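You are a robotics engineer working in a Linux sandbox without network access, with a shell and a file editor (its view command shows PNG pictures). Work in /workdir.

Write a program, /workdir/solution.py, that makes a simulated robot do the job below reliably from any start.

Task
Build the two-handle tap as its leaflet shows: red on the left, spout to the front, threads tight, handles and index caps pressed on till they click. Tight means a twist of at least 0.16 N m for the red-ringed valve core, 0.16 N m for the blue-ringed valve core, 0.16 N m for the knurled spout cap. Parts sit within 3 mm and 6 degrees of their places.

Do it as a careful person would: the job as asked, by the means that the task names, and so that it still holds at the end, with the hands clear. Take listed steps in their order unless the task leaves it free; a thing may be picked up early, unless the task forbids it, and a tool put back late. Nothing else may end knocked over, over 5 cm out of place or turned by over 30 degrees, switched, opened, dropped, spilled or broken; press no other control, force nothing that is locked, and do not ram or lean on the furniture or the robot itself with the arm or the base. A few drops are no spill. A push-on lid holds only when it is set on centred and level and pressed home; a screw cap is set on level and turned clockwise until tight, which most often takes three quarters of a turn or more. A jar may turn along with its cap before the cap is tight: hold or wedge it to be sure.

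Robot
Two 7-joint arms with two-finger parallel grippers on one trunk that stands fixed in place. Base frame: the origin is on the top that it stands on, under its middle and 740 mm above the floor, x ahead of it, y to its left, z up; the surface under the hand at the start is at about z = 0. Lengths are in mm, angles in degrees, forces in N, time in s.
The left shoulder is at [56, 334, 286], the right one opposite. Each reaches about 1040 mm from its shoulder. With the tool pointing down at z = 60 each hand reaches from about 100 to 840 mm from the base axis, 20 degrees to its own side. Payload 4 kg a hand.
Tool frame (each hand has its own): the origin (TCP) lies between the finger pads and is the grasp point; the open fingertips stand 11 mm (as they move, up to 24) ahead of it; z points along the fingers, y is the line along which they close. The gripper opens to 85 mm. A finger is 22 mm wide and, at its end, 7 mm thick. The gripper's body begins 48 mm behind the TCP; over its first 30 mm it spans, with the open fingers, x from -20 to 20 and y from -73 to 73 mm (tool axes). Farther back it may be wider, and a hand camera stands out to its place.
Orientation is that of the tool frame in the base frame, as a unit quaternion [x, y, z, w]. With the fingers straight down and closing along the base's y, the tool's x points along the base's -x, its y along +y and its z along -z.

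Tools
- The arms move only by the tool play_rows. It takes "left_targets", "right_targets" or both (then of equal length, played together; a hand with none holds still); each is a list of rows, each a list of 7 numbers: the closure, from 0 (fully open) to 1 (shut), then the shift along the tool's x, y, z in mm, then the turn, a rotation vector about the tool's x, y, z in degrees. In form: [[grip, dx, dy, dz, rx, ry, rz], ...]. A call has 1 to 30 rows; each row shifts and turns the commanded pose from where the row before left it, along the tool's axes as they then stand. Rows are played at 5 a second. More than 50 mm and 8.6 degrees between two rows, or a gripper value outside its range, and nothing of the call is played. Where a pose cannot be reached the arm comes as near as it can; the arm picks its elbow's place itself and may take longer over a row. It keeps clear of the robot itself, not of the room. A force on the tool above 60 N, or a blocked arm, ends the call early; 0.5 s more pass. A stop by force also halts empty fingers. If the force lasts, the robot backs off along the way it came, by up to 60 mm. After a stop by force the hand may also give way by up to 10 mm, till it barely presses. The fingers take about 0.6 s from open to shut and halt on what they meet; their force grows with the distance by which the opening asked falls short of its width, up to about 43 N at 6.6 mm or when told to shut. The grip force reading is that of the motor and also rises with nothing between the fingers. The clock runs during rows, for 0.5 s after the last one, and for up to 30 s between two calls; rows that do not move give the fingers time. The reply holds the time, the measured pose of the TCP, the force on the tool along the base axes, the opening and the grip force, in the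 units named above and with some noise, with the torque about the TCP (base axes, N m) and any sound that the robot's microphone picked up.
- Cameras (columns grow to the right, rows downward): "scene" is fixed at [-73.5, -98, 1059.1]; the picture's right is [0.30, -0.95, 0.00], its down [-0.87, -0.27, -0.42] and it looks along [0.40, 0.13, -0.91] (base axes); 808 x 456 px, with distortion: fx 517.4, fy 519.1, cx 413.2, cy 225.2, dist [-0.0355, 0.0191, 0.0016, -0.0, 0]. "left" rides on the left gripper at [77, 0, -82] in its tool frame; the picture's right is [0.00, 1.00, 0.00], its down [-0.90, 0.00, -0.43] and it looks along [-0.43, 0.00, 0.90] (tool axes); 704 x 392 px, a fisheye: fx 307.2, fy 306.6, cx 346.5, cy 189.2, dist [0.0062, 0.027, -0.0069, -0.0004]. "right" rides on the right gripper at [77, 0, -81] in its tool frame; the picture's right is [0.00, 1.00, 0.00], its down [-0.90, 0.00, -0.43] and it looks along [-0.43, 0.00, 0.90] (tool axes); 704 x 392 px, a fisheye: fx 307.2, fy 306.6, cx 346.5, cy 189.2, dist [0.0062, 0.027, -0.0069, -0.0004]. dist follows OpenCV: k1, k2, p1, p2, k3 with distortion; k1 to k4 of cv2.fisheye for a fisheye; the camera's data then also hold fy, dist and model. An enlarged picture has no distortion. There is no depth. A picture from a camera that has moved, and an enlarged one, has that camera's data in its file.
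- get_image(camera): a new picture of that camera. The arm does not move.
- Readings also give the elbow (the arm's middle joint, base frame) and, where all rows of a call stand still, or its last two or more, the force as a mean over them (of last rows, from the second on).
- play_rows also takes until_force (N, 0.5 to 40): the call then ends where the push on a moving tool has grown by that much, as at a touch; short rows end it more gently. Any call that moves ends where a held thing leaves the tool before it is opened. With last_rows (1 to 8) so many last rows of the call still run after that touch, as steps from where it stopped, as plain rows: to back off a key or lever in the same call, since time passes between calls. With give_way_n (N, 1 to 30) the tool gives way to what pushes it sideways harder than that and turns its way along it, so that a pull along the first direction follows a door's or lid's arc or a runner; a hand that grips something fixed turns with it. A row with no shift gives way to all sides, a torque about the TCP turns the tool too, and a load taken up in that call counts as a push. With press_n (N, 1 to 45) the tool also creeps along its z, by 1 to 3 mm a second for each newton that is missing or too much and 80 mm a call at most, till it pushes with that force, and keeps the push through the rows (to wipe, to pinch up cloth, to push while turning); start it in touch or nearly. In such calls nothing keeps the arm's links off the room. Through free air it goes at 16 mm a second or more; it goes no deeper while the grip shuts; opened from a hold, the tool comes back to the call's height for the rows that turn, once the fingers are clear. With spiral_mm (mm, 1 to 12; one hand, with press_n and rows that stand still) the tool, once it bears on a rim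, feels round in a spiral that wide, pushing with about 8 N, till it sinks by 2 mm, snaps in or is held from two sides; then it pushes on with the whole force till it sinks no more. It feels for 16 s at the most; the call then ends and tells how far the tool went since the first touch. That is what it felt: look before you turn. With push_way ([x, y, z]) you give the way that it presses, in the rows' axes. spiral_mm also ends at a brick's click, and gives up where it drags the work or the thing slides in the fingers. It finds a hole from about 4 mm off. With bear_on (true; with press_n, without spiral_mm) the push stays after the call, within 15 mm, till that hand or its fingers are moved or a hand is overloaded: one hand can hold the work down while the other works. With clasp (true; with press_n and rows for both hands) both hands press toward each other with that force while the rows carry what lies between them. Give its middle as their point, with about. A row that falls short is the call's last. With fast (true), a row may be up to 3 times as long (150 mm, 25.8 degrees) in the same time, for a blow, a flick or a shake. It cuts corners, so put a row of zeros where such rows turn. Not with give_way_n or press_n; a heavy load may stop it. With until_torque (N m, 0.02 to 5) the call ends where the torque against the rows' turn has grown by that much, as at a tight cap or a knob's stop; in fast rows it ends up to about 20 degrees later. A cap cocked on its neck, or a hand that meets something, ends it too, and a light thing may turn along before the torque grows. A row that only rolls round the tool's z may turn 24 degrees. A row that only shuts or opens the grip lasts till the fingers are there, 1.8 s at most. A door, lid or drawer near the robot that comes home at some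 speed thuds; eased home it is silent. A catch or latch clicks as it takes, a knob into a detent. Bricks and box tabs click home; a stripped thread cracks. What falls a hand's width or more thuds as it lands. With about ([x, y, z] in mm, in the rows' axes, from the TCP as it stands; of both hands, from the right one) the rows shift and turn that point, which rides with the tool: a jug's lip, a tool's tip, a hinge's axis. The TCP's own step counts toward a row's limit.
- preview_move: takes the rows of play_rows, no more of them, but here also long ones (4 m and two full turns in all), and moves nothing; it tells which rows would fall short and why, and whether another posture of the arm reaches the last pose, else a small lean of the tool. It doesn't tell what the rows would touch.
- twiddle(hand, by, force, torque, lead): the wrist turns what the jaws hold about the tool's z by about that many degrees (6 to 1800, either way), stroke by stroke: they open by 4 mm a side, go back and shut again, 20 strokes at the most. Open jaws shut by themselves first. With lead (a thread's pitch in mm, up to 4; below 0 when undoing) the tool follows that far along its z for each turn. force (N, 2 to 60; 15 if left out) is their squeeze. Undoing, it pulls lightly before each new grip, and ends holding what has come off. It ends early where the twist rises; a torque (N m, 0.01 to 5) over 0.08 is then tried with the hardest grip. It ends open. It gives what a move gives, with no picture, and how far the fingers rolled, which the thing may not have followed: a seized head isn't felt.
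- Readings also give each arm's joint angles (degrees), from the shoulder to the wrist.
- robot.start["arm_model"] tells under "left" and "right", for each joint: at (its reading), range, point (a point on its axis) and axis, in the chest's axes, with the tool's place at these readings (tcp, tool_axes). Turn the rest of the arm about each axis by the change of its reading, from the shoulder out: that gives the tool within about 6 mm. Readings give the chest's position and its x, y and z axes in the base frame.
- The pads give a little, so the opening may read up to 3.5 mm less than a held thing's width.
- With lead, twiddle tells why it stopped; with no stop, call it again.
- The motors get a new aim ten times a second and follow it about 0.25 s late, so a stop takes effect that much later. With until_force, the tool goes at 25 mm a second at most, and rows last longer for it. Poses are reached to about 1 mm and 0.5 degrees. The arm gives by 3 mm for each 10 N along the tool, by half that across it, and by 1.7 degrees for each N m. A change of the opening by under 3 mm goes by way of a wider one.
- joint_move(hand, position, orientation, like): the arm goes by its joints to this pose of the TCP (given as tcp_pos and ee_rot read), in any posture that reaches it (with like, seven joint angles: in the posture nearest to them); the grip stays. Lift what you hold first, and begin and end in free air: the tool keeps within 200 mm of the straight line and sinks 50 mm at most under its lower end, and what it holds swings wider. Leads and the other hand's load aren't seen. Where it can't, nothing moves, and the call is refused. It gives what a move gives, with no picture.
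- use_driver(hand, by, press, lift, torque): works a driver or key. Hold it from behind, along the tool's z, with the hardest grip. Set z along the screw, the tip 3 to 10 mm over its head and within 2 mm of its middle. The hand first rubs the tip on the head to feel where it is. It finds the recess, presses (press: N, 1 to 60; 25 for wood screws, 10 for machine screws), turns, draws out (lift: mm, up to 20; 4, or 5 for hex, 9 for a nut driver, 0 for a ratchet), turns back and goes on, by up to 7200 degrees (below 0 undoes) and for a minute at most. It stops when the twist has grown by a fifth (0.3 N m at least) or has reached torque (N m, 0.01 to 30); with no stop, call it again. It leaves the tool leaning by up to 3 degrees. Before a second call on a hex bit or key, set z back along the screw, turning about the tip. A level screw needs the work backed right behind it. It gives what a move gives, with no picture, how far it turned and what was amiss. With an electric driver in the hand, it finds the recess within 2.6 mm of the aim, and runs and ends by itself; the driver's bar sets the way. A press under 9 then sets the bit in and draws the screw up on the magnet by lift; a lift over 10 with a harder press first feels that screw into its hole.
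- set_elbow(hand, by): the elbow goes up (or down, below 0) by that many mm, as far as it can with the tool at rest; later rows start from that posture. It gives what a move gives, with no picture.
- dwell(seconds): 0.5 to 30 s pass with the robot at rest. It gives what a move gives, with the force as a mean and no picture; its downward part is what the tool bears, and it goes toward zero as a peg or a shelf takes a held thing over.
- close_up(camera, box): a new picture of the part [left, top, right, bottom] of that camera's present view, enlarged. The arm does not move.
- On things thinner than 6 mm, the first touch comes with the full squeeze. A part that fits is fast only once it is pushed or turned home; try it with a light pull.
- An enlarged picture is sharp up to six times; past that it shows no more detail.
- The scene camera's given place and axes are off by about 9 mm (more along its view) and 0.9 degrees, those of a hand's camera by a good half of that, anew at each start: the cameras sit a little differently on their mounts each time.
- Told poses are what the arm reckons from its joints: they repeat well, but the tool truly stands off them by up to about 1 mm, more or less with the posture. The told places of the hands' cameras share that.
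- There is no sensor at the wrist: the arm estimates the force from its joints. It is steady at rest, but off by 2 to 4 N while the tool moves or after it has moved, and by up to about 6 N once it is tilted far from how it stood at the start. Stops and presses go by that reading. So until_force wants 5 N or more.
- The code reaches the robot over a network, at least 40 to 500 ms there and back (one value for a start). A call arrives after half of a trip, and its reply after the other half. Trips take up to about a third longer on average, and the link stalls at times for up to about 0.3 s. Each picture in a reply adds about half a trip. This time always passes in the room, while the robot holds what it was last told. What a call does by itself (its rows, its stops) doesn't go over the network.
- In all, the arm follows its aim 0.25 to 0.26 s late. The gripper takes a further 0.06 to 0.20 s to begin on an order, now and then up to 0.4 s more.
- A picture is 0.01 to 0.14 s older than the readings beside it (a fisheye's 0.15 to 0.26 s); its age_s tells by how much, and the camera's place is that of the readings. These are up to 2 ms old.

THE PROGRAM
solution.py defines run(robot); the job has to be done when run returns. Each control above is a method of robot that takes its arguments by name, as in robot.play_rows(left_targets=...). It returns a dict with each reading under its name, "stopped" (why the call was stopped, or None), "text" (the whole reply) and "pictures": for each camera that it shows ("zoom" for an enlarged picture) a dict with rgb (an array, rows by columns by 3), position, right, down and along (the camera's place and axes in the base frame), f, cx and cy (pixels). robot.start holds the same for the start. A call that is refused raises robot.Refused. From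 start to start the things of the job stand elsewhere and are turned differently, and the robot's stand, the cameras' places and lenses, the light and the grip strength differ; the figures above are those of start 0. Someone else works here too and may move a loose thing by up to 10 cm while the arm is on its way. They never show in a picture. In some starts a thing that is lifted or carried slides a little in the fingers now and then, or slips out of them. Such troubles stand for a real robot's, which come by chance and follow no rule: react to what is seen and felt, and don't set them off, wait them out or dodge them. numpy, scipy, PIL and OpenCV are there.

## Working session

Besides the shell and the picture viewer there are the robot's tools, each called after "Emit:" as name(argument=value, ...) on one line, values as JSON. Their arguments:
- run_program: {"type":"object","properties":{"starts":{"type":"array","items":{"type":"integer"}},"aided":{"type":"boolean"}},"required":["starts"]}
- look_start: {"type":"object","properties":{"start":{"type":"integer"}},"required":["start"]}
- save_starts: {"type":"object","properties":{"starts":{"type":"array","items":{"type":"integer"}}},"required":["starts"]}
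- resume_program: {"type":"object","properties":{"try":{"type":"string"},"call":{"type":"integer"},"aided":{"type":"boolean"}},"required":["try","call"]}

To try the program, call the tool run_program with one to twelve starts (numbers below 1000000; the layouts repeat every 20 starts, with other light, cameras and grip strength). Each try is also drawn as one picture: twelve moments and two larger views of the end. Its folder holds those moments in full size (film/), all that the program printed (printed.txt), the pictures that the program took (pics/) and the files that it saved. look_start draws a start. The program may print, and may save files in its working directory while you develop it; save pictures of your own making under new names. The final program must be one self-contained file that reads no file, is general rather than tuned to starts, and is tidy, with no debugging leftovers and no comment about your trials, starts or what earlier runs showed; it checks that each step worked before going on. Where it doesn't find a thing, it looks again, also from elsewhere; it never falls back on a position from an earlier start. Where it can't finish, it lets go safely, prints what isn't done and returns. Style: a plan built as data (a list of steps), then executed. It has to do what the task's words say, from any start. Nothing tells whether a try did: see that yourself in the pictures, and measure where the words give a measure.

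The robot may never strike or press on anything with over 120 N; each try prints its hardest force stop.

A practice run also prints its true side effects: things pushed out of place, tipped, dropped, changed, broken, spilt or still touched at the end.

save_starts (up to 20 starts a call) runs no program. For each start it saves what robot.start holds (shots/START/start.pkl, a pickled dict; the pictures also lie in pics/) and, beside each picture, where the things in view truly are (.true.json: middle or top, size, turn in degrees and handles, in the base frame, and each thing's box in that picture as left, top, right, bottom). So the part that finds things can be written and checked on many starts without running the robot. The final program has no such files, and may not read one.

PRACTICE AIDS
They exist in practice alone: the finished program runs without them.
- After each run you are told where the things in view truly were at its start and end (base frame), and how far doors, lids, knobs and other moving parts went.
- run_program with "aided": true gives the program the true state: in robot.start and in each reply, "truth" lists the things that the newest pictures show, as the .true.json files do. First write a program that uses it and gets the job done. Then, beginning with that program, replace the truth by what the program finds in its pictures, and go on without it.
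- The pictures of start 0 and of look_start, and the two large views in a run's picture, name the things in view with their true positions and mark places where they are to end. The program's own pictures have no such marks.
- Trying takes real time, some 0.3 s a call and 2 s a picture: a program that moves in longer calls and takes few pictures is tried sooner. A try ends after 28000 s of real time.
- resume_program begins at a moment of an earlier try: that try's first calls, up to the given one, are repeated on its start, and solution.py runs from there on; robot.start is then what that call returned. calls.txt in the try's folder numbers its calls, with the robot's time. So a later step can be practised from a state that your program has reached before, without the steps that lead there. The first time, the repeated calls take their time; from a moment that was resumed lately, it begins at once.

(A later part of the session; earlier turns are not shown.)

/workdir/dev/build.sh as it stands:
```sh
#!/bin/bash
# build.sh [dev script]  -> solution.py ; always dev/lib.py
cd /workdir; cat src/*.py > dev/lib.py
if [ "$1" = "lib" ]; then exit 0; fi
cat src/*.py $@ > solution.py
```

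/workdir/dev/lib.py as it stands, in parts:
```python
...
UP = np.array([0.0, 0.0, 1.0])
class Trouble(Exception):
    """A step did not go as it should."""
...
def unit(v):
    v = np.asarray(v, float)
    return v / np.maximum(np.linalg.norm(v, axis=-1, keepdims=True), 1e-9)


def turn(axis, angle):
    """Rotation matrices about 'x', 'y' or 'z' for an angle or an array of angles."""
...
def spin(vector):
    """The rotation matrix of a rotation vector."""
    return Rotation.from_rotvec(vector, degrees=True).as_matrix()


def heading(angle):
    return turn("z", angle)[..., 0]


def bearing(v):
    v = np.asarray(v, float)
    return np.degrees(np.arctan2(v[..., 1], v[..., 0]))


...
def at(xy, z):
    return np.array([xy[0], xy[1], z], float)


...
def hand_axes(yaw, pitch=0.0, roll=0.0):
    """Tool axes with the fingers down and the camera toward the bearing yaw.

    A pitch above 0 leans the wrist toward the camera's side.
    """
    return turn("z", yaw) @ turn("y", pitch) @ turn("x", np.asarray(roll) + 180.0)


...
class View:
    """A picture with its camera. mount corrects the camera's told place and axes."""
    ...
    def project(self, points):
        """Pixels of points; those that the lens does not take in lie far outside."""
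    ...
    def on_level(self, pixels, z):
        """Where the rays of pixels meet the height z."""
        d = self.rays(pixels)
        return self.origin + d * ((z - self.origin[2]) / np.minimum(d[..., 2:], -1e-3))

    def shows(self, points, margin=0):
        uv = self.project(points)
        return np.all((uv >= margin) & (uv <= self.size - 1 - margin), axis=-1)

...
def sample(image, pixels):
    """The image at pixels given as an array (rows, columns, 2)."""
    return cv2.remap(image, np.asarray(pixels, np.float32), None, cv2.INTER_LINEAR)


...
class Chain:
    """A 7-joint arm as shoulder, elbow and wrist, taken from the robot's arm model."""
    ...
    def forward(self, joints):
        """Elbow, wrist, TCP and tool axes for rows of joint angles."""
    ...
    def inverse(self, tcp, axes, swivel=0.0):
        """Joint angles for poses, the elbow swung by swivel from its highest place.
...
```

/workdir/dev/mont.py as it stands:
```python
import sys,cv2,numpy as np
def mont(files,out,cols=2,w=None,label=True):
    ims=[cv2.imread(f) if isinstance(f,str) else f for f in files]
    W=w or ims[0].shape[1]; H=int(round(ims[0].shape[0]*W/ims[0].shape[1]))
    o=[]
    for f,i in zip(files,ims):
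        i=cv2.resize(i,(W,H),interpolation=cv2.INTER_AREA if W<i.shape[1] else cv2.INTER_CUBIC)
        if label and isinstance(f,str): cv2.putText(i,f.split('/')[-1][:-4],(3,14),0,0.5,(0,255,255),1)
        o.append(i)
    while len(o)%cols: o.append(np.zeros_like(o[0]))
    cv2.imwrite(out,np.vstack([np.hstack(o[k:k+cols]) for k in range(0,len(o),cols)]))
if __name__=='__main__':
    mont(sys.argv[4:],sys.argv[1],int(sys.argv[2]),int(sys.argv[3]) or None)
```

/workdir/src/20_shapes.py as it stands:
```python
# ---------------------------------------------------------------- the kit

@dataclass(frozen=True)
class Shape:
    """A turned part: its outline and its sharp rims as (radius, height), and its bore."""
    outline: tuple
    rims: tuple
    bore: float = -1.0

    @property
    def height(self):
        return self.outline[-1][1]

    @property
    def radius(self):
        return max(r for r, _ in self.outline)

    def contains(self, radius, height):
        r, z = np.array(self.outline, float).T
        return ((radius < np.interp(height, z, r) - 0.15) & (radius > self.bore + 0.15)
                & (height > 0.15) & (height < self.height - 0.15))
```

View /workdir/dev/a.png

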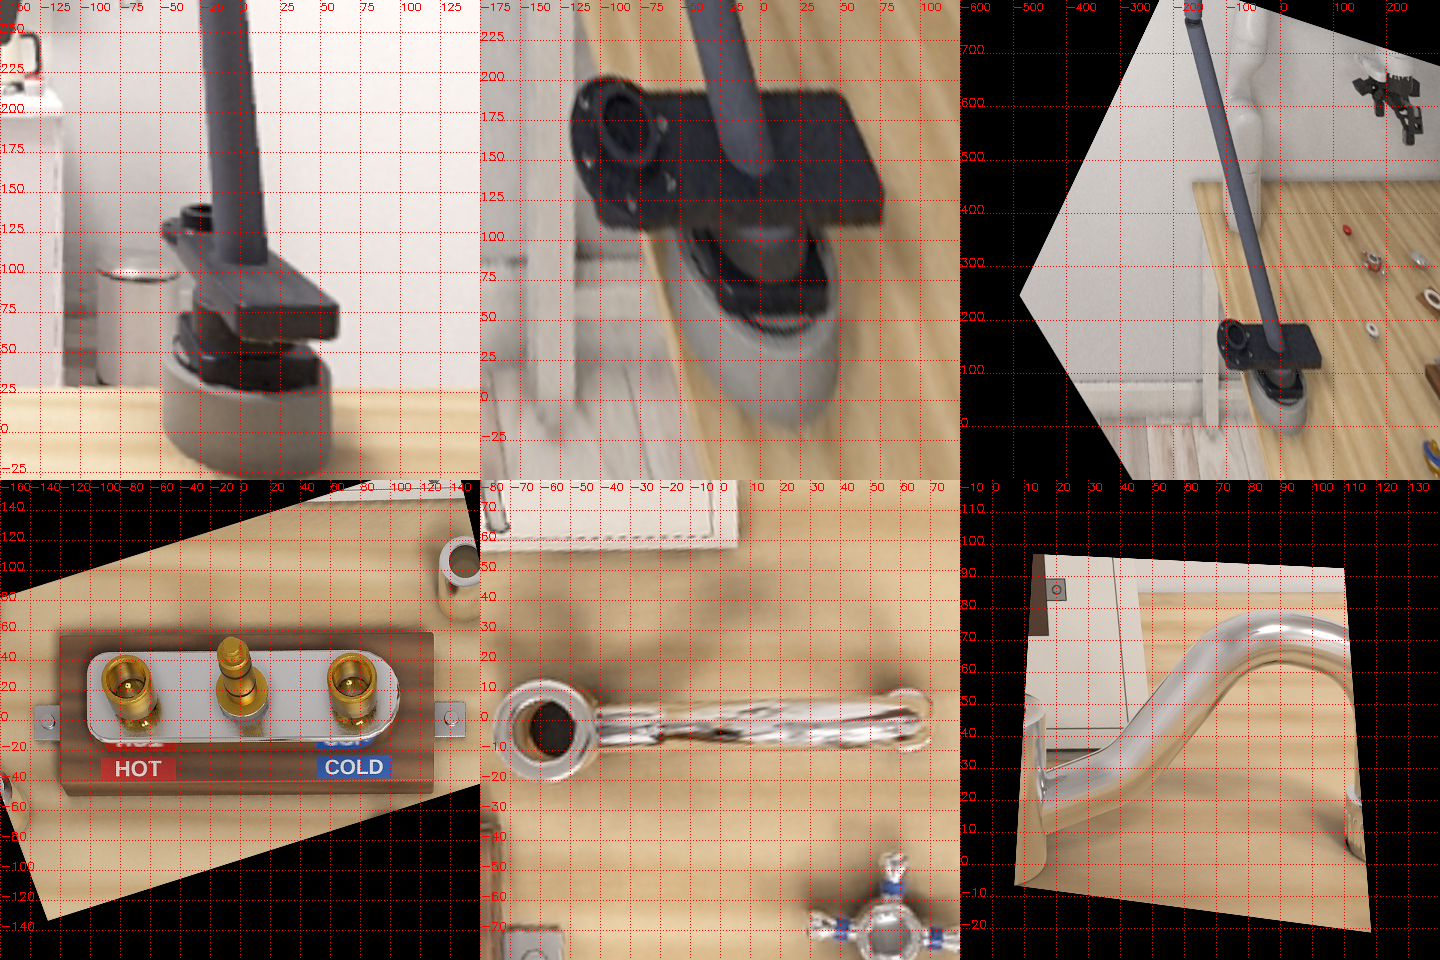

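```bash
cd /workdir; cat >> src/20_shapes.py <<'EOF'
SEAT = Shape(((9.8, 0), (10.8, 1), (10.8, 13), (9.8, 14)), ((4.5, 14), (10.8, 13)), 4.5)
CORE = Shape(((10, 0), (11, 1), (11, 10), (15.4, 10.1), (15.4, 22), (13.5, 24), (8, 24.1),
              (8, 31), (4, 31.1), (4, 44), (3, 45)), ((13.5, 24), (8, 31), (4, 44)))
SHROUD = Shape(((22, 0), (22, 2), (20, 5), (20, 38), (16, 44)), ((9, 44), (16, 44), (20, 38)), 9)
RING = Shape(((16.2, 0), (17, 0.8), (17, 4.2), (16.2, 5)), ((10.6, 4.2), (17, 4.2)), 10.6)
HUB = Shape(((17, 0), (17, 47), (16, 48)), ((10.6, 47), (16, 48)), 10.6)
CAP = Shape(((16.4, 0), (16.4, 15), (10, 20)), ((10, 20), (16, 15.3)))
HANDLE = Shape(((11.5, 0), (11.5, 23), (10.5, 24)), ((7.3, 23), (8.4, 24), (10.5, 24)), 7.3)
INDEX = Shape(((6.2, 0), (7, 0.8), (7, 6), (10, 6.1), (10, 14), (7, 17)),
              ((10, 6.2), (10, 14), (7, 17)))
CUP = Shape(((16, 43), (16, 69), (15, 70)), ((11.5, 68.5), (13, 70), (15, 70), (16, 69)), 11.5)
POST = Shape(((17, 43), (17, 52), (10, 52.1), (10, 103), (8.5, 104.5), (6, 104.6), (6, 113),
              (4.7, 114.5)), ((17, 52), (10, 103), (4.7, 114.5)))

HOT, MIDDLE, COLD = 72.0, 0.0, -72.0     # stations along the tap's body
LABEL_OUT, BOARD_TOP = 40.0, 25.0
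REST_TOP = 7.0
SPOUT_TUBE = ((26, 23), (38, 28), (49, 41), (60, 55), (75, 67), (92, 70), (110, 62), (121, 45),
              (123, 27), (123, 11))      # (distance from the hub, height)


@dataclass(frozen=True)
class Kind:
    """A kind of part: how it is gripped and how it looks from above.

    width is what lies between the pads, tips the height of the fingertips over its foot.
    bands are (tint, height, inner radius, outer radius, the share that is enough).
    """
    name: str
    shape: Shape
    width: float
    tips: float
    bands: tuple
    tint: str = "pale"


def coloured_kinds(tint):
    return (
        Kind(f"{tint}-ringed valve core", CORE, 30.5, 12.0,
             ((tint, 24, 9, 12.5, 0.7), ("brass", 33, 0, 6, 0.7), ("wood", 0, 27, 33, 0.4)), tint),
        Kind(f"{tint}-ringed cross handle", HANDLE, 32.0, 6.0,
             ((tint, 17, 14.5, 18.5, 0.25), ("plain", 24, 0, 10, 0.7),
              ("not " + tint, 24, 0, 8, 0.95), ("wood", 0, 36, 42, 0.4)), tint),
        Kind(f"{tint} index cap", INDEX, 20.0, 7.5,
             ((tint, 15, 0, 4, 0.9), (tint, 14, 4, 8.5, 0.9), ("not " + tint, 11, 13, 17, 0.9),
              ("wood", 0, 18, 24, 0.4)), tint))


VALVE_SEAT = Kind("valve seat", SEAT, 21.6, 6.0,
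                  (("white", 14, 6, 9, 0.9), ("not white", 14, 0, 3, 0.8),
                   ("not pale", 9, 14, 18, 0.75), ("wood", 0, 18, 24, 0.4)))
CHROME_SHROUD = Kind("chrome shroud", SHROUD, 40.0, 16.0,
                     (("pale", 44, 10.5, 15, 0.85), ("plain", 41, 16.5, 19, 0.7),
                      ("dark", 44, 0, 7, 0.8), ("wood", 0, 34, 40, 0.4)))
SLIDE_RING = Kind("slide ring", RING, 34.0, -2.0,
                  (("white", 12, 12, 15.5, 0.9), ("not pale", 12, 0, 8, 0.9),
                   ("not pale", 10, 19.5, 23, 0.9), ("wood", 0, 40, 46, 0.4)))
SPOUT = Kind("swivel spout", HUB, 34.0, 12.0,
             (("pale", 48, 12, 15.5, 0.85), ("not white", 48, 0, 7, 0.6),
              ("not pale", 48, 20, 24, 0.65), ("wood", 0, 32, 38, 0.3)))
SPOUT_CAP = Kind("knurled spout cap", CAP, 32.6, 3.0,
                 (("pale", 20, 0, 4, 0.9), ("pale", 20, 4, 9, 0.9), ("plain", 18, 10.5, 14.5, 0.75),
                  ("not pale", 12, 19, 23, 0.8), ("wood", 0, 25, 31, 0.4)))
RED_CORE, RED_HANDLE, RED_INDEX = coloured_kinds("red")
BLUE_CORE, BLUE_HANDLE, BLUE_INDEX = coloured_kinds("blue")


@dataclass(eq=False)
class Part:
    """A part where it stands; yaw is the bearing of its tube, its arms or its rest."""
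    kind: Kind
    foot: np.ndarray
    yaw: float = 0.0
    score: float = 1.0


@dataclass
class Board:
    """The tap's body; yaw is the bearing of its back."""
    middle: np.ndarray
    yaw: float

    def place(self, station, z=0.0):
        return self.middle + station * heading(self.yaw + 90) + z * UP


EOF
cat > src/40_find.py <<'EOF'
# ---------------------------------------------------------------- finding things by colour

def ramp(value, zero, one):
    return np.clip((value - zero) / (one - zero), 0, 1)


def tints(view):
    """Soft masks of the colours in a view, judged against the table's wood in it."""
    r, g, b = cv2.split(np.log(cv2.GaussianBlur(view.rgb.astype(np.float32), (0, 0), 0.7) + 8))
    woody = ((r - g > 0.03) & (r - g < 0.3) & (g - b > 0.15) & (g - b < 0.6)
             & (g - b > r - g) & (g > 4.5))
    if woody.sum() < 100:
        raise Trouble("the table does not show in the picture")
    redness = r - g - np.median((r - g)[woody]) + 0.13
    wood_yellow = np.median((g - b)[woody])
    yellowness = g - b - (0.3 * wood_yellow - 0.04)
    light = np.exp(g - np.median(g[woody]))
    warmth = yellowness / (0.7 * wood_yellow + 0.04)
    plain = ramp(warmth, 0.62, 0.42) * ramp(yellowness, -0.3, -0.2) * ramp(redness, 0.25, 0.15)
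    masks = {
        "plain": plain,
        "pale": plain * ramp(light, 0.35, 0.55),
        "white": plain * ramp(light, 0.95, 1.1),
        "dark": ramp(light, 0.7, 0.5),
        "wood": (ramp(warmth, 0.42, 0.62) * ramp(yellowness, 0.65, 0.5)
                 * ramp(redness, 0.33, 0.25) * ramp(light, 0.3, 0.45)),
        "brown": (ramp(redness, 0.2, 0.28) * ramp(redness, 0.75, 0.6)
                  * ramp(yellowness - redness, 0.2, 0.1) * ramp(light, 0.9, 0.75)),
        "brass": ramp(yellowness, 0.42, 0.6) * ramp(redness - yellowness, 0.1, -0.1),
        "red": ramp(redness, 0.45, 0.7) * ramp(redness - yellowness, 0.1, 0.35),
        "blue": ramp(redness + yellowness, -0.25, -0.55),
    }
    masks.update({"not " + name: 1 - mask for name, mask in masks.items()})
    return {name: mask.astype(np.float32) for name, mask in masks.items()}


class TableMap:
    """A grid over the table on which views are laid flat."""

    def __init__(self, low, high, step):
        self.step = step
        self.x, self.y = (np.arange(low[k], high[k], step) for k in (0, 1))
        self.xy = np.stack(np.meshgrid(self.x, self.y, indexing="ij"), -1)

    def flatten(self, view, mask, z):
        """The mask of an enlarged view at the height z."""
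        cells = np.float32([(0, 0), (100, 0), (100, 100), (0, 100)])
        places = view.on_level(cells + view.size / 2, z)[:, :2]
        grid = np.float32((places - self.xy[0, 0]) / self.step)[:, ::-1]
        warp = cv2.getPerspectiveTransform(np.float32(cells + view.size / 2), grid.copy())
        return cv2.warpPerspective(mask, warp, (len(self.y), len(self.x)))

    def band_share(self, flat, inner, outer):
        offsets = np.arange(-np.ceil(outer / self.step), np.ceil(outer / self.step) + 1) * self.step
        radius = np.hypot(*np.meshgrid(offsets, offsets))
        kernel = ((radius >= inner) & (radius <= outer)).astype(np.float32)
        return cv2.filter2D(flat, -1, kernel / kernel.sum(), borderType=cv2.BORDER_CONSTANT)


def around(view, mask, foot, marks):
    """The mask at marks (radius, height) about a foot, for each whole degree of bearing."""
    marks = np.array(marks, float)
    points = foot + heading(np.arange(360))[:, None] * marks[:, :1] + UP * marks[:, 1:]
    return sample(mask, view.project(points))


def folded_bearing(values, fold):
    """The bearing of a pattern that repeats fold times in a turn, and how clear it is."""
    wave = (values.mean(axis=1) * np.exp(1j * fold * np.radians(np.arange(360)))).sum()
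    return np.degrees(np.angle(wave)) / fold, abs(wave) / (values.mean(axis=1).sum() + 1e-6)


def tube_bearing(view, masks, foot):
    """The bearing of the spout's tube over the table, and how much of the tube shows."""
    along = around(view, masks["plain"], foot, SPOUT_TUBE[1:7])
    best = np.zeros(360)
    for k, (radius, _) in enumerate(SPOUT_TUBE[1:7]):
        half = int(np.degrees(7 / radius))
        line = ndimage.uniform_filter1d(along[:, k], 2 * half + 1, mode="wrap")
        best += line - (np.roll(line, 2 * half + 2) + np.roll(line, -2 * half - 2)) / 2
    return float(best.argmax()), best.max() / along.shape[1]


def describe(view, masks, part):
    """Sets a part's yaw from a view; gives how well its tube, arms or rest show (0 to 1)."""
    if part.kind is SPOUT:
        part.yaw, share = tube_bearing(view, masks, part.foot)
        return ramp(share, 0.2, 0.45)
    if part.kind.shape is HANDLE:
        bands = around(view, masks[part.kind.tint], part.foot, ((15.5, 16), (16.5, 16), (17.5, 16)))
        part.yaw, clear = folded_bearing(bands, 4)
        return ramp(clear, 0.15, 0.45)
    if part.kind is SLIDE_RING:
        rest = around(view, masks["brown"], at(part.foot, 0), ((24, 2), (26, 2)))
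        part.yaw, _ = folded_bearing(rest, 2)
        on_rest = rest.mean() > 0.25
        part.foot = at(part.foot, REST_TOP if on_rest else 0)
        return 1.0 if on_rest else 0.7
    return 1.0


def spot_parts(view, kinds):
    """Everything in an enlarged view that looks like an upright part of these kinds."""
    masks = tints(view)
    corners = view.on_level(np.array(list(product((0, 1), (0, 1)))) * view.size, 20)[:, :2]
    table = TableMap(np.maximum(corners.min(0), -800), np.minimum(corners.max(0), 800), 1.25)
    found = []
    for kind in kinds:
        score = 1
        for tint, z, inner, outer, enough in kind.bands:
            share = table.band_share(table.flatten(view, masks[tint], z), inner, outer)
            score = score * (0.95 * ramp(share, 0.35 * enough, enough) + 0.05 * share)
        peaks = (score == ndimage.maximum_filter(score, 21)) & (score > 0.25)
        for i, j in np.argwhere(peaks):
            near = np.s_[max(i - 4, 0):i + 5, max(j - 4, 0):j + 5]
            weight = np.maximum(score[near] - 0.7 * score[i, j], 0)[..., None]
            part = Part(kind, at((table.xy[near] * weight).sum(axis=(0, 1)) / weight.sum(), 0))
            part.score = float(score[i, j] * describe(view, masks, part))
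            found.append(part)
    return [part for part in found if part.score > 0.25]


def spot_board(view):
    """The tap's body by its brass, its bright deck and its labels; and how well it matches."""
    masks = {name: cv2.GaussianBlur(mask, (0, 0), 1.0) for name, mask in tints(view).items()}
    marks = {
        "brass": [(0, 0, 60), (0, 0, 85), (0, 0, 110)]
        + [(x, s + y, 69) for s in (HOT, COLD) for x, y in ((14, 0), (-14, 0), (0, 14), (0, -14))],
        "plain": [(x, y, 43) for x in (-20, 20) for y in (-40, 40)],
        "brown": [(0, 116, BOARD_TOP), (0, -116, BOARD_TOP), (43, 0, BOARD_TOP), (-43, 0, BOARD_TOP)],
        "red": [(-LABEL_OUT - 3, HOT + y, BOARD_TOP) for y in (-21, 21)],
        "blue": [(-LABEL_OUT - 3, COLD + y, BOARD_TOP) for y in (-22, 22)],
    }
    pixels = np.argwhere(masks["brass"] > 0.5)[:, ::-1]
    middles = np.unique(np.round(view.on_level(pixels, 85)[:, :2] / 3), axis=0)[:8000] * 3
    best = (0.0, None)
    for yaw in range(-180, 180, 2) if len(middles) else ():
        score = 1
        for tint, points in marks.items():
            points = np.pad(middles, ((0, 0), (0, 1)))[:, None] + np.array(points) @ turn("z", yaw).T
            share = sample(masks[tint], view.project(points)).mean(axis=1)
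            score = score * (share ** 3 if tint == "brass" else 0.2 + 0.8 * share)
        if score.max() > best[0]:
            best = (float(score.max()), Board(at(middles[score.argmax()], 0), float(yaw)))
    return best


@dataclass
class Room:
    """The table's corners (walls stand at its back and left) and the leaflet's lower edge."""
    low: np.ndarray
    high: np.ndarray
    leaflet: np.ndarray
    leaflet_yaw: float


def spot_room(views):
    """Measures the table and the leaflet in enlarged views that together cover the table."""
    table = TableMap((-250, -800), (950, 800), 2.0)
    wood = paper = seen = 0
    for view in views:
        masks = tints(view)
        wood = np.maximum(wood, table.flatten(view, masks["wood"], 0))
        paper = paper + table.flatten(view, masks["pale"], 2)
        seen = seen + table.flatten(view, np.ones_like(masks["wood"]), 2)
    paper = paper / np.maximum(seen, 1)
    patches, _ = ndimage.label(ndimage.binary_opening(wood > 0.5, np.ones((7, 7))))
    top = patches == 1 + np.bincount(patches.ravel(), minlength=2)[1:].argmax()
    xs, ys = table.x[top.sum(axis=1) > 40], table.y[top.sum(axis=0) > 60]
    if not len(xs) or not len(ys):
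        raise Trouble("the table was not found")
    offsets = np.stack(np.meshgrid(np.arange(-100, 101, 2.0), np.arange(-230, 231, 2.0),
                                   indexing="ij"), -1)
    best = (-np.inf, None, 0)
    for yaw in range(-20, 21):
        depth, side = np.moveaxis(offsets @ turn("z", yaw)[:2, :2], -1, 0)
        sheet = (depth >= 0) & (depth < 8) & (abs(side) < 210)
        border = (depth > -8) & (depth < 8) & (abs(side) < 222) & ~sheet
        score = (cv2.filter2D(paper - wood, -1, np.float32(sheet) - np.float32(border))
                 * (table.x[:, None] > 200) * (table.x[:, None] < xs[-1] - 100))
        if score.max() > best[0]:
            best = (score.max(), table.xy.reshape(-1, 2)[score.argmax()], yaw)
    return Room(np.array([xs[0], ys[0]]), np.array([xs[-1], ys[-1]]), at(best[1], 0), best[2])


EOF
cat > src/55_clear.py <<'EOF'
# ---------------------------------------------------------------- keeping clear

def tip_reach(opening):
    """How far the fingertips stand ahead of the TCP."""
    return float(np.interp(opening, (0, 10, 30, 47, 65, 85), (24, 24.3, 23.6, 21.6, 17.8, 11.1)))


def hand_balls(opening):
    """Balls (x, y, z, radius) that fill the hand, in the tool's frame."""
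    y, tip = opening / 2, tip_reach(opening)
    finger = [(x, y + 3.5, tip - 4, 4.2) for x in (-7.5, 0, 7.5)]
    finger += [(x, y + 7, tip - back, 7.5) for x in (-4.5, 4.5) for back in (12, 23, 34)]
    finger += [(0, y + 9, tip - 49, 16)]
    finger += [tuple(b) for b in np.linspace((0, y + 23, tip - 51, 13), (0, 59, -78, 16), 3)]
    body = [(0, side, -68, 23) for side in (-20, 20)] + [(-41, 0, -90, 17), (-41, 0, -110, 17)]
    body += [(0, 0, z, 43) for z in (-120, -155, -190, -225, -260)] + [(0, 0, -310, 66)]
    body += [(80, 0, -96, 24)] + [(52, side, -152, 25) for side in (-27, 0, 27)]
    return np.array(finger + [(x, -y, z, r) for x, y, z, r in finger] + body, float)


def part_balls(kind):
    """Balls that fill a part, about its foot, with its yaw along x."""
    shape = kind.shape
    balls = [(*(shape.radius - 6) * heading(a)[:2], z, 6)
             for a in range(0, 360, 60) for z in (6, max(6, shape.height - 6))]
    if kind is SPOUT:
        balls += [(x, 0, z, 12) for x, z in SPOUT_TUBE]
    if shape is HANDLE:
        balls += [(*23 * heading(a)[:2], 15, 7) for a in range(0, 360, 90)]
    return np.array(balls, float)


def moved(balls, place, axes):
    """Balls given in a frame, for one or many poses of that frame."""
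    centres = np.asarray(place)[..., None, :] + balls[:, :3] @ np.swapaxes(axes, -1, -2)
    return np.concatenate([centres, np.broadcast_to(balls[:, 3:], centres.shape[:-1] + (1,))], -1)


def link_balls(start, end, shares, radius):
    """Balls along a link, for one or many of its poses."""
    shares = np.array(shares)[:, None]
    centres = start[..., None, :] * (1 - shares) + end[..., None, :] * shares
    return np.concatenate([centres, np.full(centres.shape[:-1] + (1,), float(radius))], -1)


def block(xy, bottom, top, rounding, half=(0, 0), yaw=0.0):
    """An upright box with rounded sides; with no half sizes, a cylinder."""
    return (xy[0], xy[1], (bottom + top) / 2, *half, (top - bottom) / 2, rounding, yaw)


def ball_blocks(balls):
    return [block(b, b[2] - b[3], b[2] + b[3], b[3]) for b in balls]


def part_blocks(part):
    shape, foot = part.kind.shape, part.foot
    blocks = [block(foot, foot[2], foot[2] + shape.height, shape.radius)]
    if shape is CORE:
        blocks = [block(foot, foot[2], foot[2] + z, r) for r, z in ((15.5, 24), (8, 31), (4, 45))]
    return blocks + ball_blocks(moved(part_balls(part.kind)[12:], foot, turn("z", part.yaw)))


def board_blocks(board):
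    blocks = [block(board.middle, 0, BOARD_TOP, 1, (50, 125), board.yaw),
              block(board.middle, 0, 7, 1, (13, 145), board.yaw),
              block(board.middle, 0, 43, 20, (11, 85), board.yaw)]
    blocks += [block(board.middle, 0, z, r) for r, z in ((17, 52), (10, 104.5), (6, POST.height))]
    return blocks + [block(board.place(s), 0, CUP.height, CUP.radius) for s in (HOT, COLD)]


TRUNK_BLOCKS = [block((0, 0), 0, 42, 51), block((0, 0), 0, 68, 44), block((0, 0), 0, 100, 32),
                block((-22, 0), 95, 125, 2, (86, 25))]
TRUNK_BLOCKS += [block((24 - 0.21 * z, 0), z - 30, z + 30, 24) for z in range(150, 800, 60)]


def gaps_to_blocks(balls, blocks):
    """The least gap between each set of balls and the blocks."""
    flat = balls.reshape(-1, 4)
    gaps = np.full(len(flat), 100.0)
    for x, y, z, half_x, half_y, half_z, rounding, yaw in blocks:
        reach = np.hypot(half_x, half_y) + rounding + 30 + flat[:, 3]
        near = np.flatnonzero((abs(flat[:, 0] - x) < reach) & (abs(flat[:, 1] - y) < reach))
        out = np.abs((flat[near, :3] - (x, y, z)) @ turn("z", yaw)) - (half_x, half_y, half_z)
        side = np.linalg.norm(np.maximum(out[:, :2], 0), axis=1) - rounding
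        gap = (np.hypot(np.maximum(side, 0), np.maximum(out[:, 2], 0))
               + np.minimum(np.maximum(side, out[:, 2]), 0))
        gaps[near] = np.minimum(gaps[near], gap - flat[near, 3])
    return np.minimum(gaps.reshape(balls.shape[:-1]).min(axis=-1), 30)


def gaps_to_room(balls, room):
    """The least gap between each set of balls and the walls or the leaning leaflet."""
    local = (balls[..., :3] - room.leaflet) @ turn("z", room.leaflet_yaw)
    sheet = np.maximum(0.485 * local[..., 2] - 0.874 * local[..., 0],
                       np.maximum(abs(local[..., 1]) - 211, local[..., 2] - 267))
    walls = (room.high - balls[..., :2]).min(axis=-1)
    return (np.minimum(sheet - 3, walls - 2) - balls[..., 3]).min(axis=-1)


EOF
cat > src/60_hand.py <<'EOF'
# ---------------------------------------------------------------- one arm with its hand

class Hand:
    """Moves one arm, keeps track of its commanded pose and looks through its camera."""

    def __init__(self, robot, side):
        start = robot.start
        self.robot, self.side = robot, side
        self.chain = Chain(start["arm_model"][side], start["chest position"])
        self.mount = np.zeros(6)
        self.board = None
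        self.load = None
        self.heard = ""
        self.take(start)
        self.aim_here()
        self.gap = min(self.opening, 85.0)
        self.lens = start["pictures"][side]
        camera = View(self.lens)
        self.camera_place = (camera.origin - self.place) @ self.axes
        self.camera_axes = self.axes.T @ camera.axes

    def take(self, reply):
        self.place = np.array(reply[f"{self.side}_tcp_pos"], float)
        self.axes = Rotation.from_quat(reply[f"{self.side}_ee_rot"]).as_matrix()
        self.joints = np.array(reply[f"{self.side}_joint angles"], float)
        self.force = np.array(reply[f"{self.side}_contact_force"], float)
        self.opening = reply[f"{self.side}_opening"]
        self.heard += reply["text"]
        return reply

    def aim_here(self):
        self.aim, self.aim_axes = self.place.copy(), self.axes.copy()

    def call(self, control, **arguments):
        try:
            return getattr(self.robot, control)(**arguments)
        except self.robot.Refused as refusal:
            raise Trouble(f"{control} was refused: {refusal}") from None

    def play(self, steps, **options):
        """Plays rows (shift and turn) with the present grip; gives why they stopped, if they did."""
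        rows = [[1 - self.gap / 85, *map(float, step)] for step in steps]
        reply = self.take(self.call("play_rows", **{f"{self.side}_targets": rows}, **options))
        for step in np.array(steps, float):
            self.aim = self.aim + self.aim_axes @ step[:3]
            self.aim_axes = self.aim_axes @ spin(step[3:])
        stopped = reply["stopped"]
        if stopped and "row's line" in stopped:
            line = unit(self.aim_axes @ np.array(steps[-1][:3], float))
            self.aim = self.aim + line * ((self.place - self.aim) @ line)
        elif stopped or "press_n" in options or np.linalg.norm(self.aim - self.place) > 4:
            self.aim_here()
        return stopped

    def slide(self, place, axes=None, pace=20.0, **options):
        """Goes along a straight line, pace mm a row; gives why it stopped, if it did."""
        axes = self.aim_axes if axes is None else axes
        way = place - self.aim
        twist = Rotation.from_matrix(self.aim_axes.T @ axes).as_rotvec(degrees=True)
        count = int(np.ceil(max(np.linalg.norm(way) / pace, np.linalg.norm(twist) / 6, 1)))
        steps = [[*(way / count) @ self.aim_axes @ spin(twist * k / count), *twist / count]
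                 for k in range(count)]
        for first in range(0, count, 30):
            stopped = self.play(steps[first:first + 30], **options)
            if stopped:
                return stopped
        return None

    def go(self, place, axes=None, pace=20.0, **options):
        """Like slide, but anything short of arriving is a trouble."""
        stopped = self.slide(place, axes, pace, **options)
        if stopped or np.linalg.norm(self.place - place) > 4:
            raise Trouble(f"the {self.side} hand did not arrive: {stopped or 'out of reach'}")

    def swing(self, place, axes, joints):
        """Goes by the joints to a pose, in a given posture."""
        reply = self.take(self.call(
            "joint_move", hand=self.side, position=place.tolist(), like=joints.tolist(),
            orientation=Rotation.from_matrix(axes).as_quat().tolist()))
        self.aim, self.aim_axes = place.copy(), axes.copy()
        if reply["stopped"]:
            self.aim_here()
            raise Trouble(f"the {self.side} hand did not arrive: {reply['stopped']}")

    def set_gap(self, gap):
        self.gap = float(np.clip(gap, 0, 85))
        return self.play([np.zeros(6)])

    def lens_view(self):
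        """The camera where it now stands, with no new picture."""
        right, down, along = (self.axes @ self.camera_axes).T
        return View({**self.lens, "position": self.place + self.axes @ self.camera_place,
                     "right": right, "down": down, "along": along}, self.mount)

    def look(self, point, radius):
        """An enlarged view of what lies within radius of a point."""
        box = box_about(self.lens_view(), point, radius)
        return View(self.call("close_up", camera=self.side, box=box)["pictures"]["zoom"], self.mount)


def box_about(view, point, radius):
    """A square of the view's picture that holds what lies within radius of a point."""
    if not view.shows(point):
        raise Trouble("the camera does not see that place")
    half = np.clip(view.focal[0] * np.arctan(radius / np.linalg.norm(point - view.origin)),
                   40, view.size.min() / 2)
    middle = np.clip(view.project(point), half, view.size - half)
    return [int(v) for v in (*(middle - half), *(middle + half))]


EOF
cat > dev/log.py <<'EOF'
import time, re
LOG=open('log.txt','w')
np.set_printoptions(suppress=True,linewidth=200,precision=2)
def log(*a):
    print(*a,file=LOG,flush=True)
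class Logged:
    def __init__(s,robot):
        s.r=robot;s.start=robot.start;s.Refused=robot.Refused;s.n=0;s.truth=robot.start.get('truth')
    def __getattr__(s,name):
        def f(**k):
            s.n+=1
            h=k.get('hand') or ('left' if 'left_targets' in k else 'right')
            d={a:(f'{len(b)}x{np.round(b[-1],2).tolist()}' if a.endswith('targets') else (np.round(b,1).tolist() if isinstance(b,(list,float)) and a!='torque' else b)) for a,b in k.items() if a not in('orientation','hand')}
            try: r=getattr(s.r,name)(**k)
            except s.Refused as e: s.n-=1;log('  #',name,h,d,'REFUSED',e);raise
            s.truth=r.get('truth')
            extra=[l for l in r['text'].split('\n') if not re.match(r'(left|right)(_| joints)|chest|t:|.*times; it has|taken',l)]
            st=f"t{r['t']} p{r[h+'_tcp_pos']} F{r[h+'_contact_force']} Tz{r[h+'_wrist_torque'][2]} o{r[h+'_opening']} g{r[h+'_finger_force']} q{np.round(r[h+'_joint angles']).astype(int).tolist()}" if 't' in r and h+'_tcp_pos' in r else ''
            log('  #%d'%s.n,name,h if st else '',*[f'{a}={b}' for a,b in d.items()],'->',st,*extra)
            return r
        return f
EOF
cat > dev/t_survey.py <<'EOF'
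def run(robot):
    robot=Logged(robot)
    H=[Hand(robot,s) for s in('left','right')]
    def rest(h):
        sg=np.sign(h.chain.shoulder[1])
        q=np.array([-sg*12,8,0,38,0,104,0])*h.chain.signs
        _,_,p,R=h.chain.forward(q);h.swing(p,R,q)
    for h in H: rest(h)
    V=[]
    for h in H:
        sg=np.sign(h.chain.shoulder[1])
        for x in(120,500):
            V.append(h.look(np.array([x,sg*300,0.]),300))
    V.append(H[1].look(np.array([300,0,0.]),260))
    t=time.process_time()
    sc,b=max((spot_board(v) for v in V),key=lambda x:x[0]);log(sc,b,time.process_time()-t)
    log(spot_room(V),time.process_time()-t)
    for h in H:
        az=bearing(b.middle-h.chain.shoulder)
        for yaw,z in((0,260),(-120,165),(-40,165),(40,165),(120,165)):
            p=b.place(0,z);R=hand_axes(az+yaw)
            h.swing(p,R,h.chain.inverse(p,R)[0])
            h.look(b.place(0,75),105)
        rest(h)
EOF
dev/build.sh dev/log.py dev/t_survey.py
```

```text
(no output)
```

Emit:
run_program(starts=[0,19])

```text
start 0: the program ran to its end; ended at 93 s after 29 calls; force stops 0; side effects: none; picture: runs/009_start0/film.png
truly, at the start (base frame, mm): valve seat middle [195.0, 223.0, 7.0], turned 28.0 degrees; chrome shroud middle [295.0, 173.0, 22.0], turned -102.0 degrees; valve seat middle [397.0, -365.0, 7.0], turned 7.0 degrees; chrome shroud middle [340.0, -359.0, 22.0], turned -21.0 degrees; slide ring middle [445.0, 195.0, 10.0], turned -85.0 degrees; swivel spout middle [441.0, -204.0, 40.0], turned 2.0 degrees; red-ringed valve core middle [284.0, 275.0, 23.0], turned -145.0 degrees; red-ringed cross handle middle [477.0, 278.0, 12.0], turned -92.0 degrees; red index cap middle [179.0, 286.0, 8.0], turned -51.0 degrees; blue-ringed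 valve core middle [268.0, -101.0, 23.0], turned -110.0 degrees; blue-ringed cross handle middle [367.0, -263.0, 12.0], turned -96.0 degrees; blue index cap middle [246.0, -360.0, 8.0], turned -115.0 degrees; knurled spout cap middle [349.0, 245.0, 10.0], turned -82.0 degrees; two-handle tap leaflet middle [598.0, 2.0, 133.0], turned -89.0 degrees; ring rest middle [445.0, 195.0, 4.0], turned -85.0 degrees
truly, at the end (base frame, mm): valve seat middle [195.0, 223.0, 7.0], turned 28.0 degrees; chrome shroud middle [295.0, 173.0, 22.0], turned -102.0 degrees; valve seat middle [397.0, -365.0, 7.0], turned 7.0 degrees; chrome shroud middle [340.0, -359.0, 22.0], turned -21.0 degrees; slide ring middle [445.0, 195.0, 10.0], turned -85.0 degrees; swivel spout middle [441.0, -204.0, 40.0], turned 2.0 degrees; red-ringed valve core middle [284.0, 275.0, 23.0], turned -145.0 degrees; red-ringed cross handle middle [477.0, 278.0, 12.0], turned -92.0 degrees; red index cap middle [179.0, 286.0, 8.0], turned -51.0 degrees; blue-ringed valve core middle [268.0, -101.0, 23.0], turned -110.0 degrees; blue-ringed cross handle middle [367.0, -263.0, 12.0], turned -96.0 degrees; blue index cap middle [246.0, -360.0, 8.0], turned -115.0 degrees; knurled spout cap middle [349.0, 245.0, 10.0], turned -82.0 degrees

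start 19: the program ran to its end; ended at 93 s after 29 calls; force stops 0; side effects: none; picture: runs/009_start19/film.png
truly, at the start (base frame, mm): valve seat middle [58.0, 62.0, 7.0], turned 18.0 degrees; chrome shroud middle [169.0, 465.0, 22.0], turned 155.0 degrees; valve seat middle [300.0, -188.0, 7.0], turned 147.0 degrees; chrome shroud middle [5.0, -116.0, 22.0], turned -12.0 degrees; slide ring middle [308.0, 263.0, 10.0], turned -99.0 degrees; swivel spout middle [355.0, -259.0, 40.0], turned 0.0 degrees; red-ringed valve core middle [345.0, -15.0, 23.0], turned 52.0 degrees; red-ringed cross handle middle [281.0, 378.0, 12.0], turned -79.0 degrees; red index cap middle [208.0, 302.0, 8.0], turned 54.0 degrees; blue-ringed valve core middle [189.0, 18.0, 23.0], turned 65.0 degrees; blue-ringed cross handle middle [157.0, -199.0, 12.0], turned 76.0 degrees; blue index cap middle [267.0, -384.0, 8.0], turned 33.0 degrees; knurled spout cap middle [451.0, 249.0, 10.0], turned 72.0 degrees; two-handle tap leaflet middle [502.0, -17.0, 133.0], turned -87.0 degrees; ring rest middle [308.0, 263.0, 4.0], turned -99.0 degrees
truly, at the end (base frame, mm): valve seat middle [58.0, 62.0, 7.0], turned 18.0 degrees; chrome shroud middle [169.0, 465.0, 22.0], turned 155.0 degrees; valve seat middle [300.0, -188.0, 7.0], turned 147.0 degrees; chrome shroud middle [5.0, -116.0, 22.0], turned -12.0 degrees; slide ring middle [308.0, 263.0, 10.0], turned -99.0 degrees; swivel spout middle [355.0, -259.0, 40.0], turned 0.0 degrees; red-ringed valve core middle [345.0, -15.0, 23.0], turned 52.0 degrees; red-ringed cross handle middle [281.0, 378.0, 12.0], turned -79.0 degrees; red index cap middle [208.0, 302.0, 8.0], turned 54.0 degrees; blue-ringed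 valve core middle [189.0, 18.0, 23.0], turned 65.0 degrees; blue-ringed cross handle middle [157.0, -199.0, 12.0], turned 76.0 degrees; blue index cap middle [267.0, -384.0, 8.0], turned 33.0 degrees; knurled spout cap middle [451.0, 249.0, 10.0], turned 72.0 degrees
```

```bash
cd /workdir
grep -v '#' runs/009_start*/log.txt; head -3 runs/009_start0/log.txt; F=(runs/009_start19/pics/*zoom.png); python3 dev/mont.py dev/a.png 5 360 ${F[@]:0:10}
```

```text
runs/009_start0/log.txt:0.0020362481009215117 Board(middle=array([357.,   6.,   0.]), yaw=12.0) 1.424749556
runs/009_start0/log.txt:Room(low=array([ -32., -446.]), high=array([750., 536.]), leaflet=array([510.,  -2.,   0.]), leaflet_yaw=1) 2.857827827
runs/009_start19/log.txt:0.0011756395688280463 Board(middle=array([267.,  81.,   0.]), yaw=-18.0) 1.320522664
runs/009_start19/log.txt:Room(low=array([   0., -440.]), high=array([646., 536.]), leaflet=array([406., -24.,   0.]), leaflet_yaw=3) 2.988154174
  #1 joint_move left position=[489.8, 238.6, 652.8] like=[12.0, 8.0, 0.0, 38.0, 0.0, 104.0, 0.0] -> t8.7 p[490.3, 238.5, 652.4] F[-1.3, 0.2, -3.2] Tz0.07 o85.1 g0.1 q[9, 8, -5, 38, 2, 104, -1]
  #2 joint_move right position=[489.9, -238.6, 652.9] like=[12.0, 8.0, -0.0, 38.0, -0.0, 104.0, -0.0] -> t16.6 p[489.7, -238.4, 653.1] F[1.0, 1.2, 0.2] Tz-0.02 o85.1 g0.1 q[13, 8, 2, 38, -1, 104, 0]
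  #3 close_up  camera=left box=[251, 185, 457, 392] -> 
```

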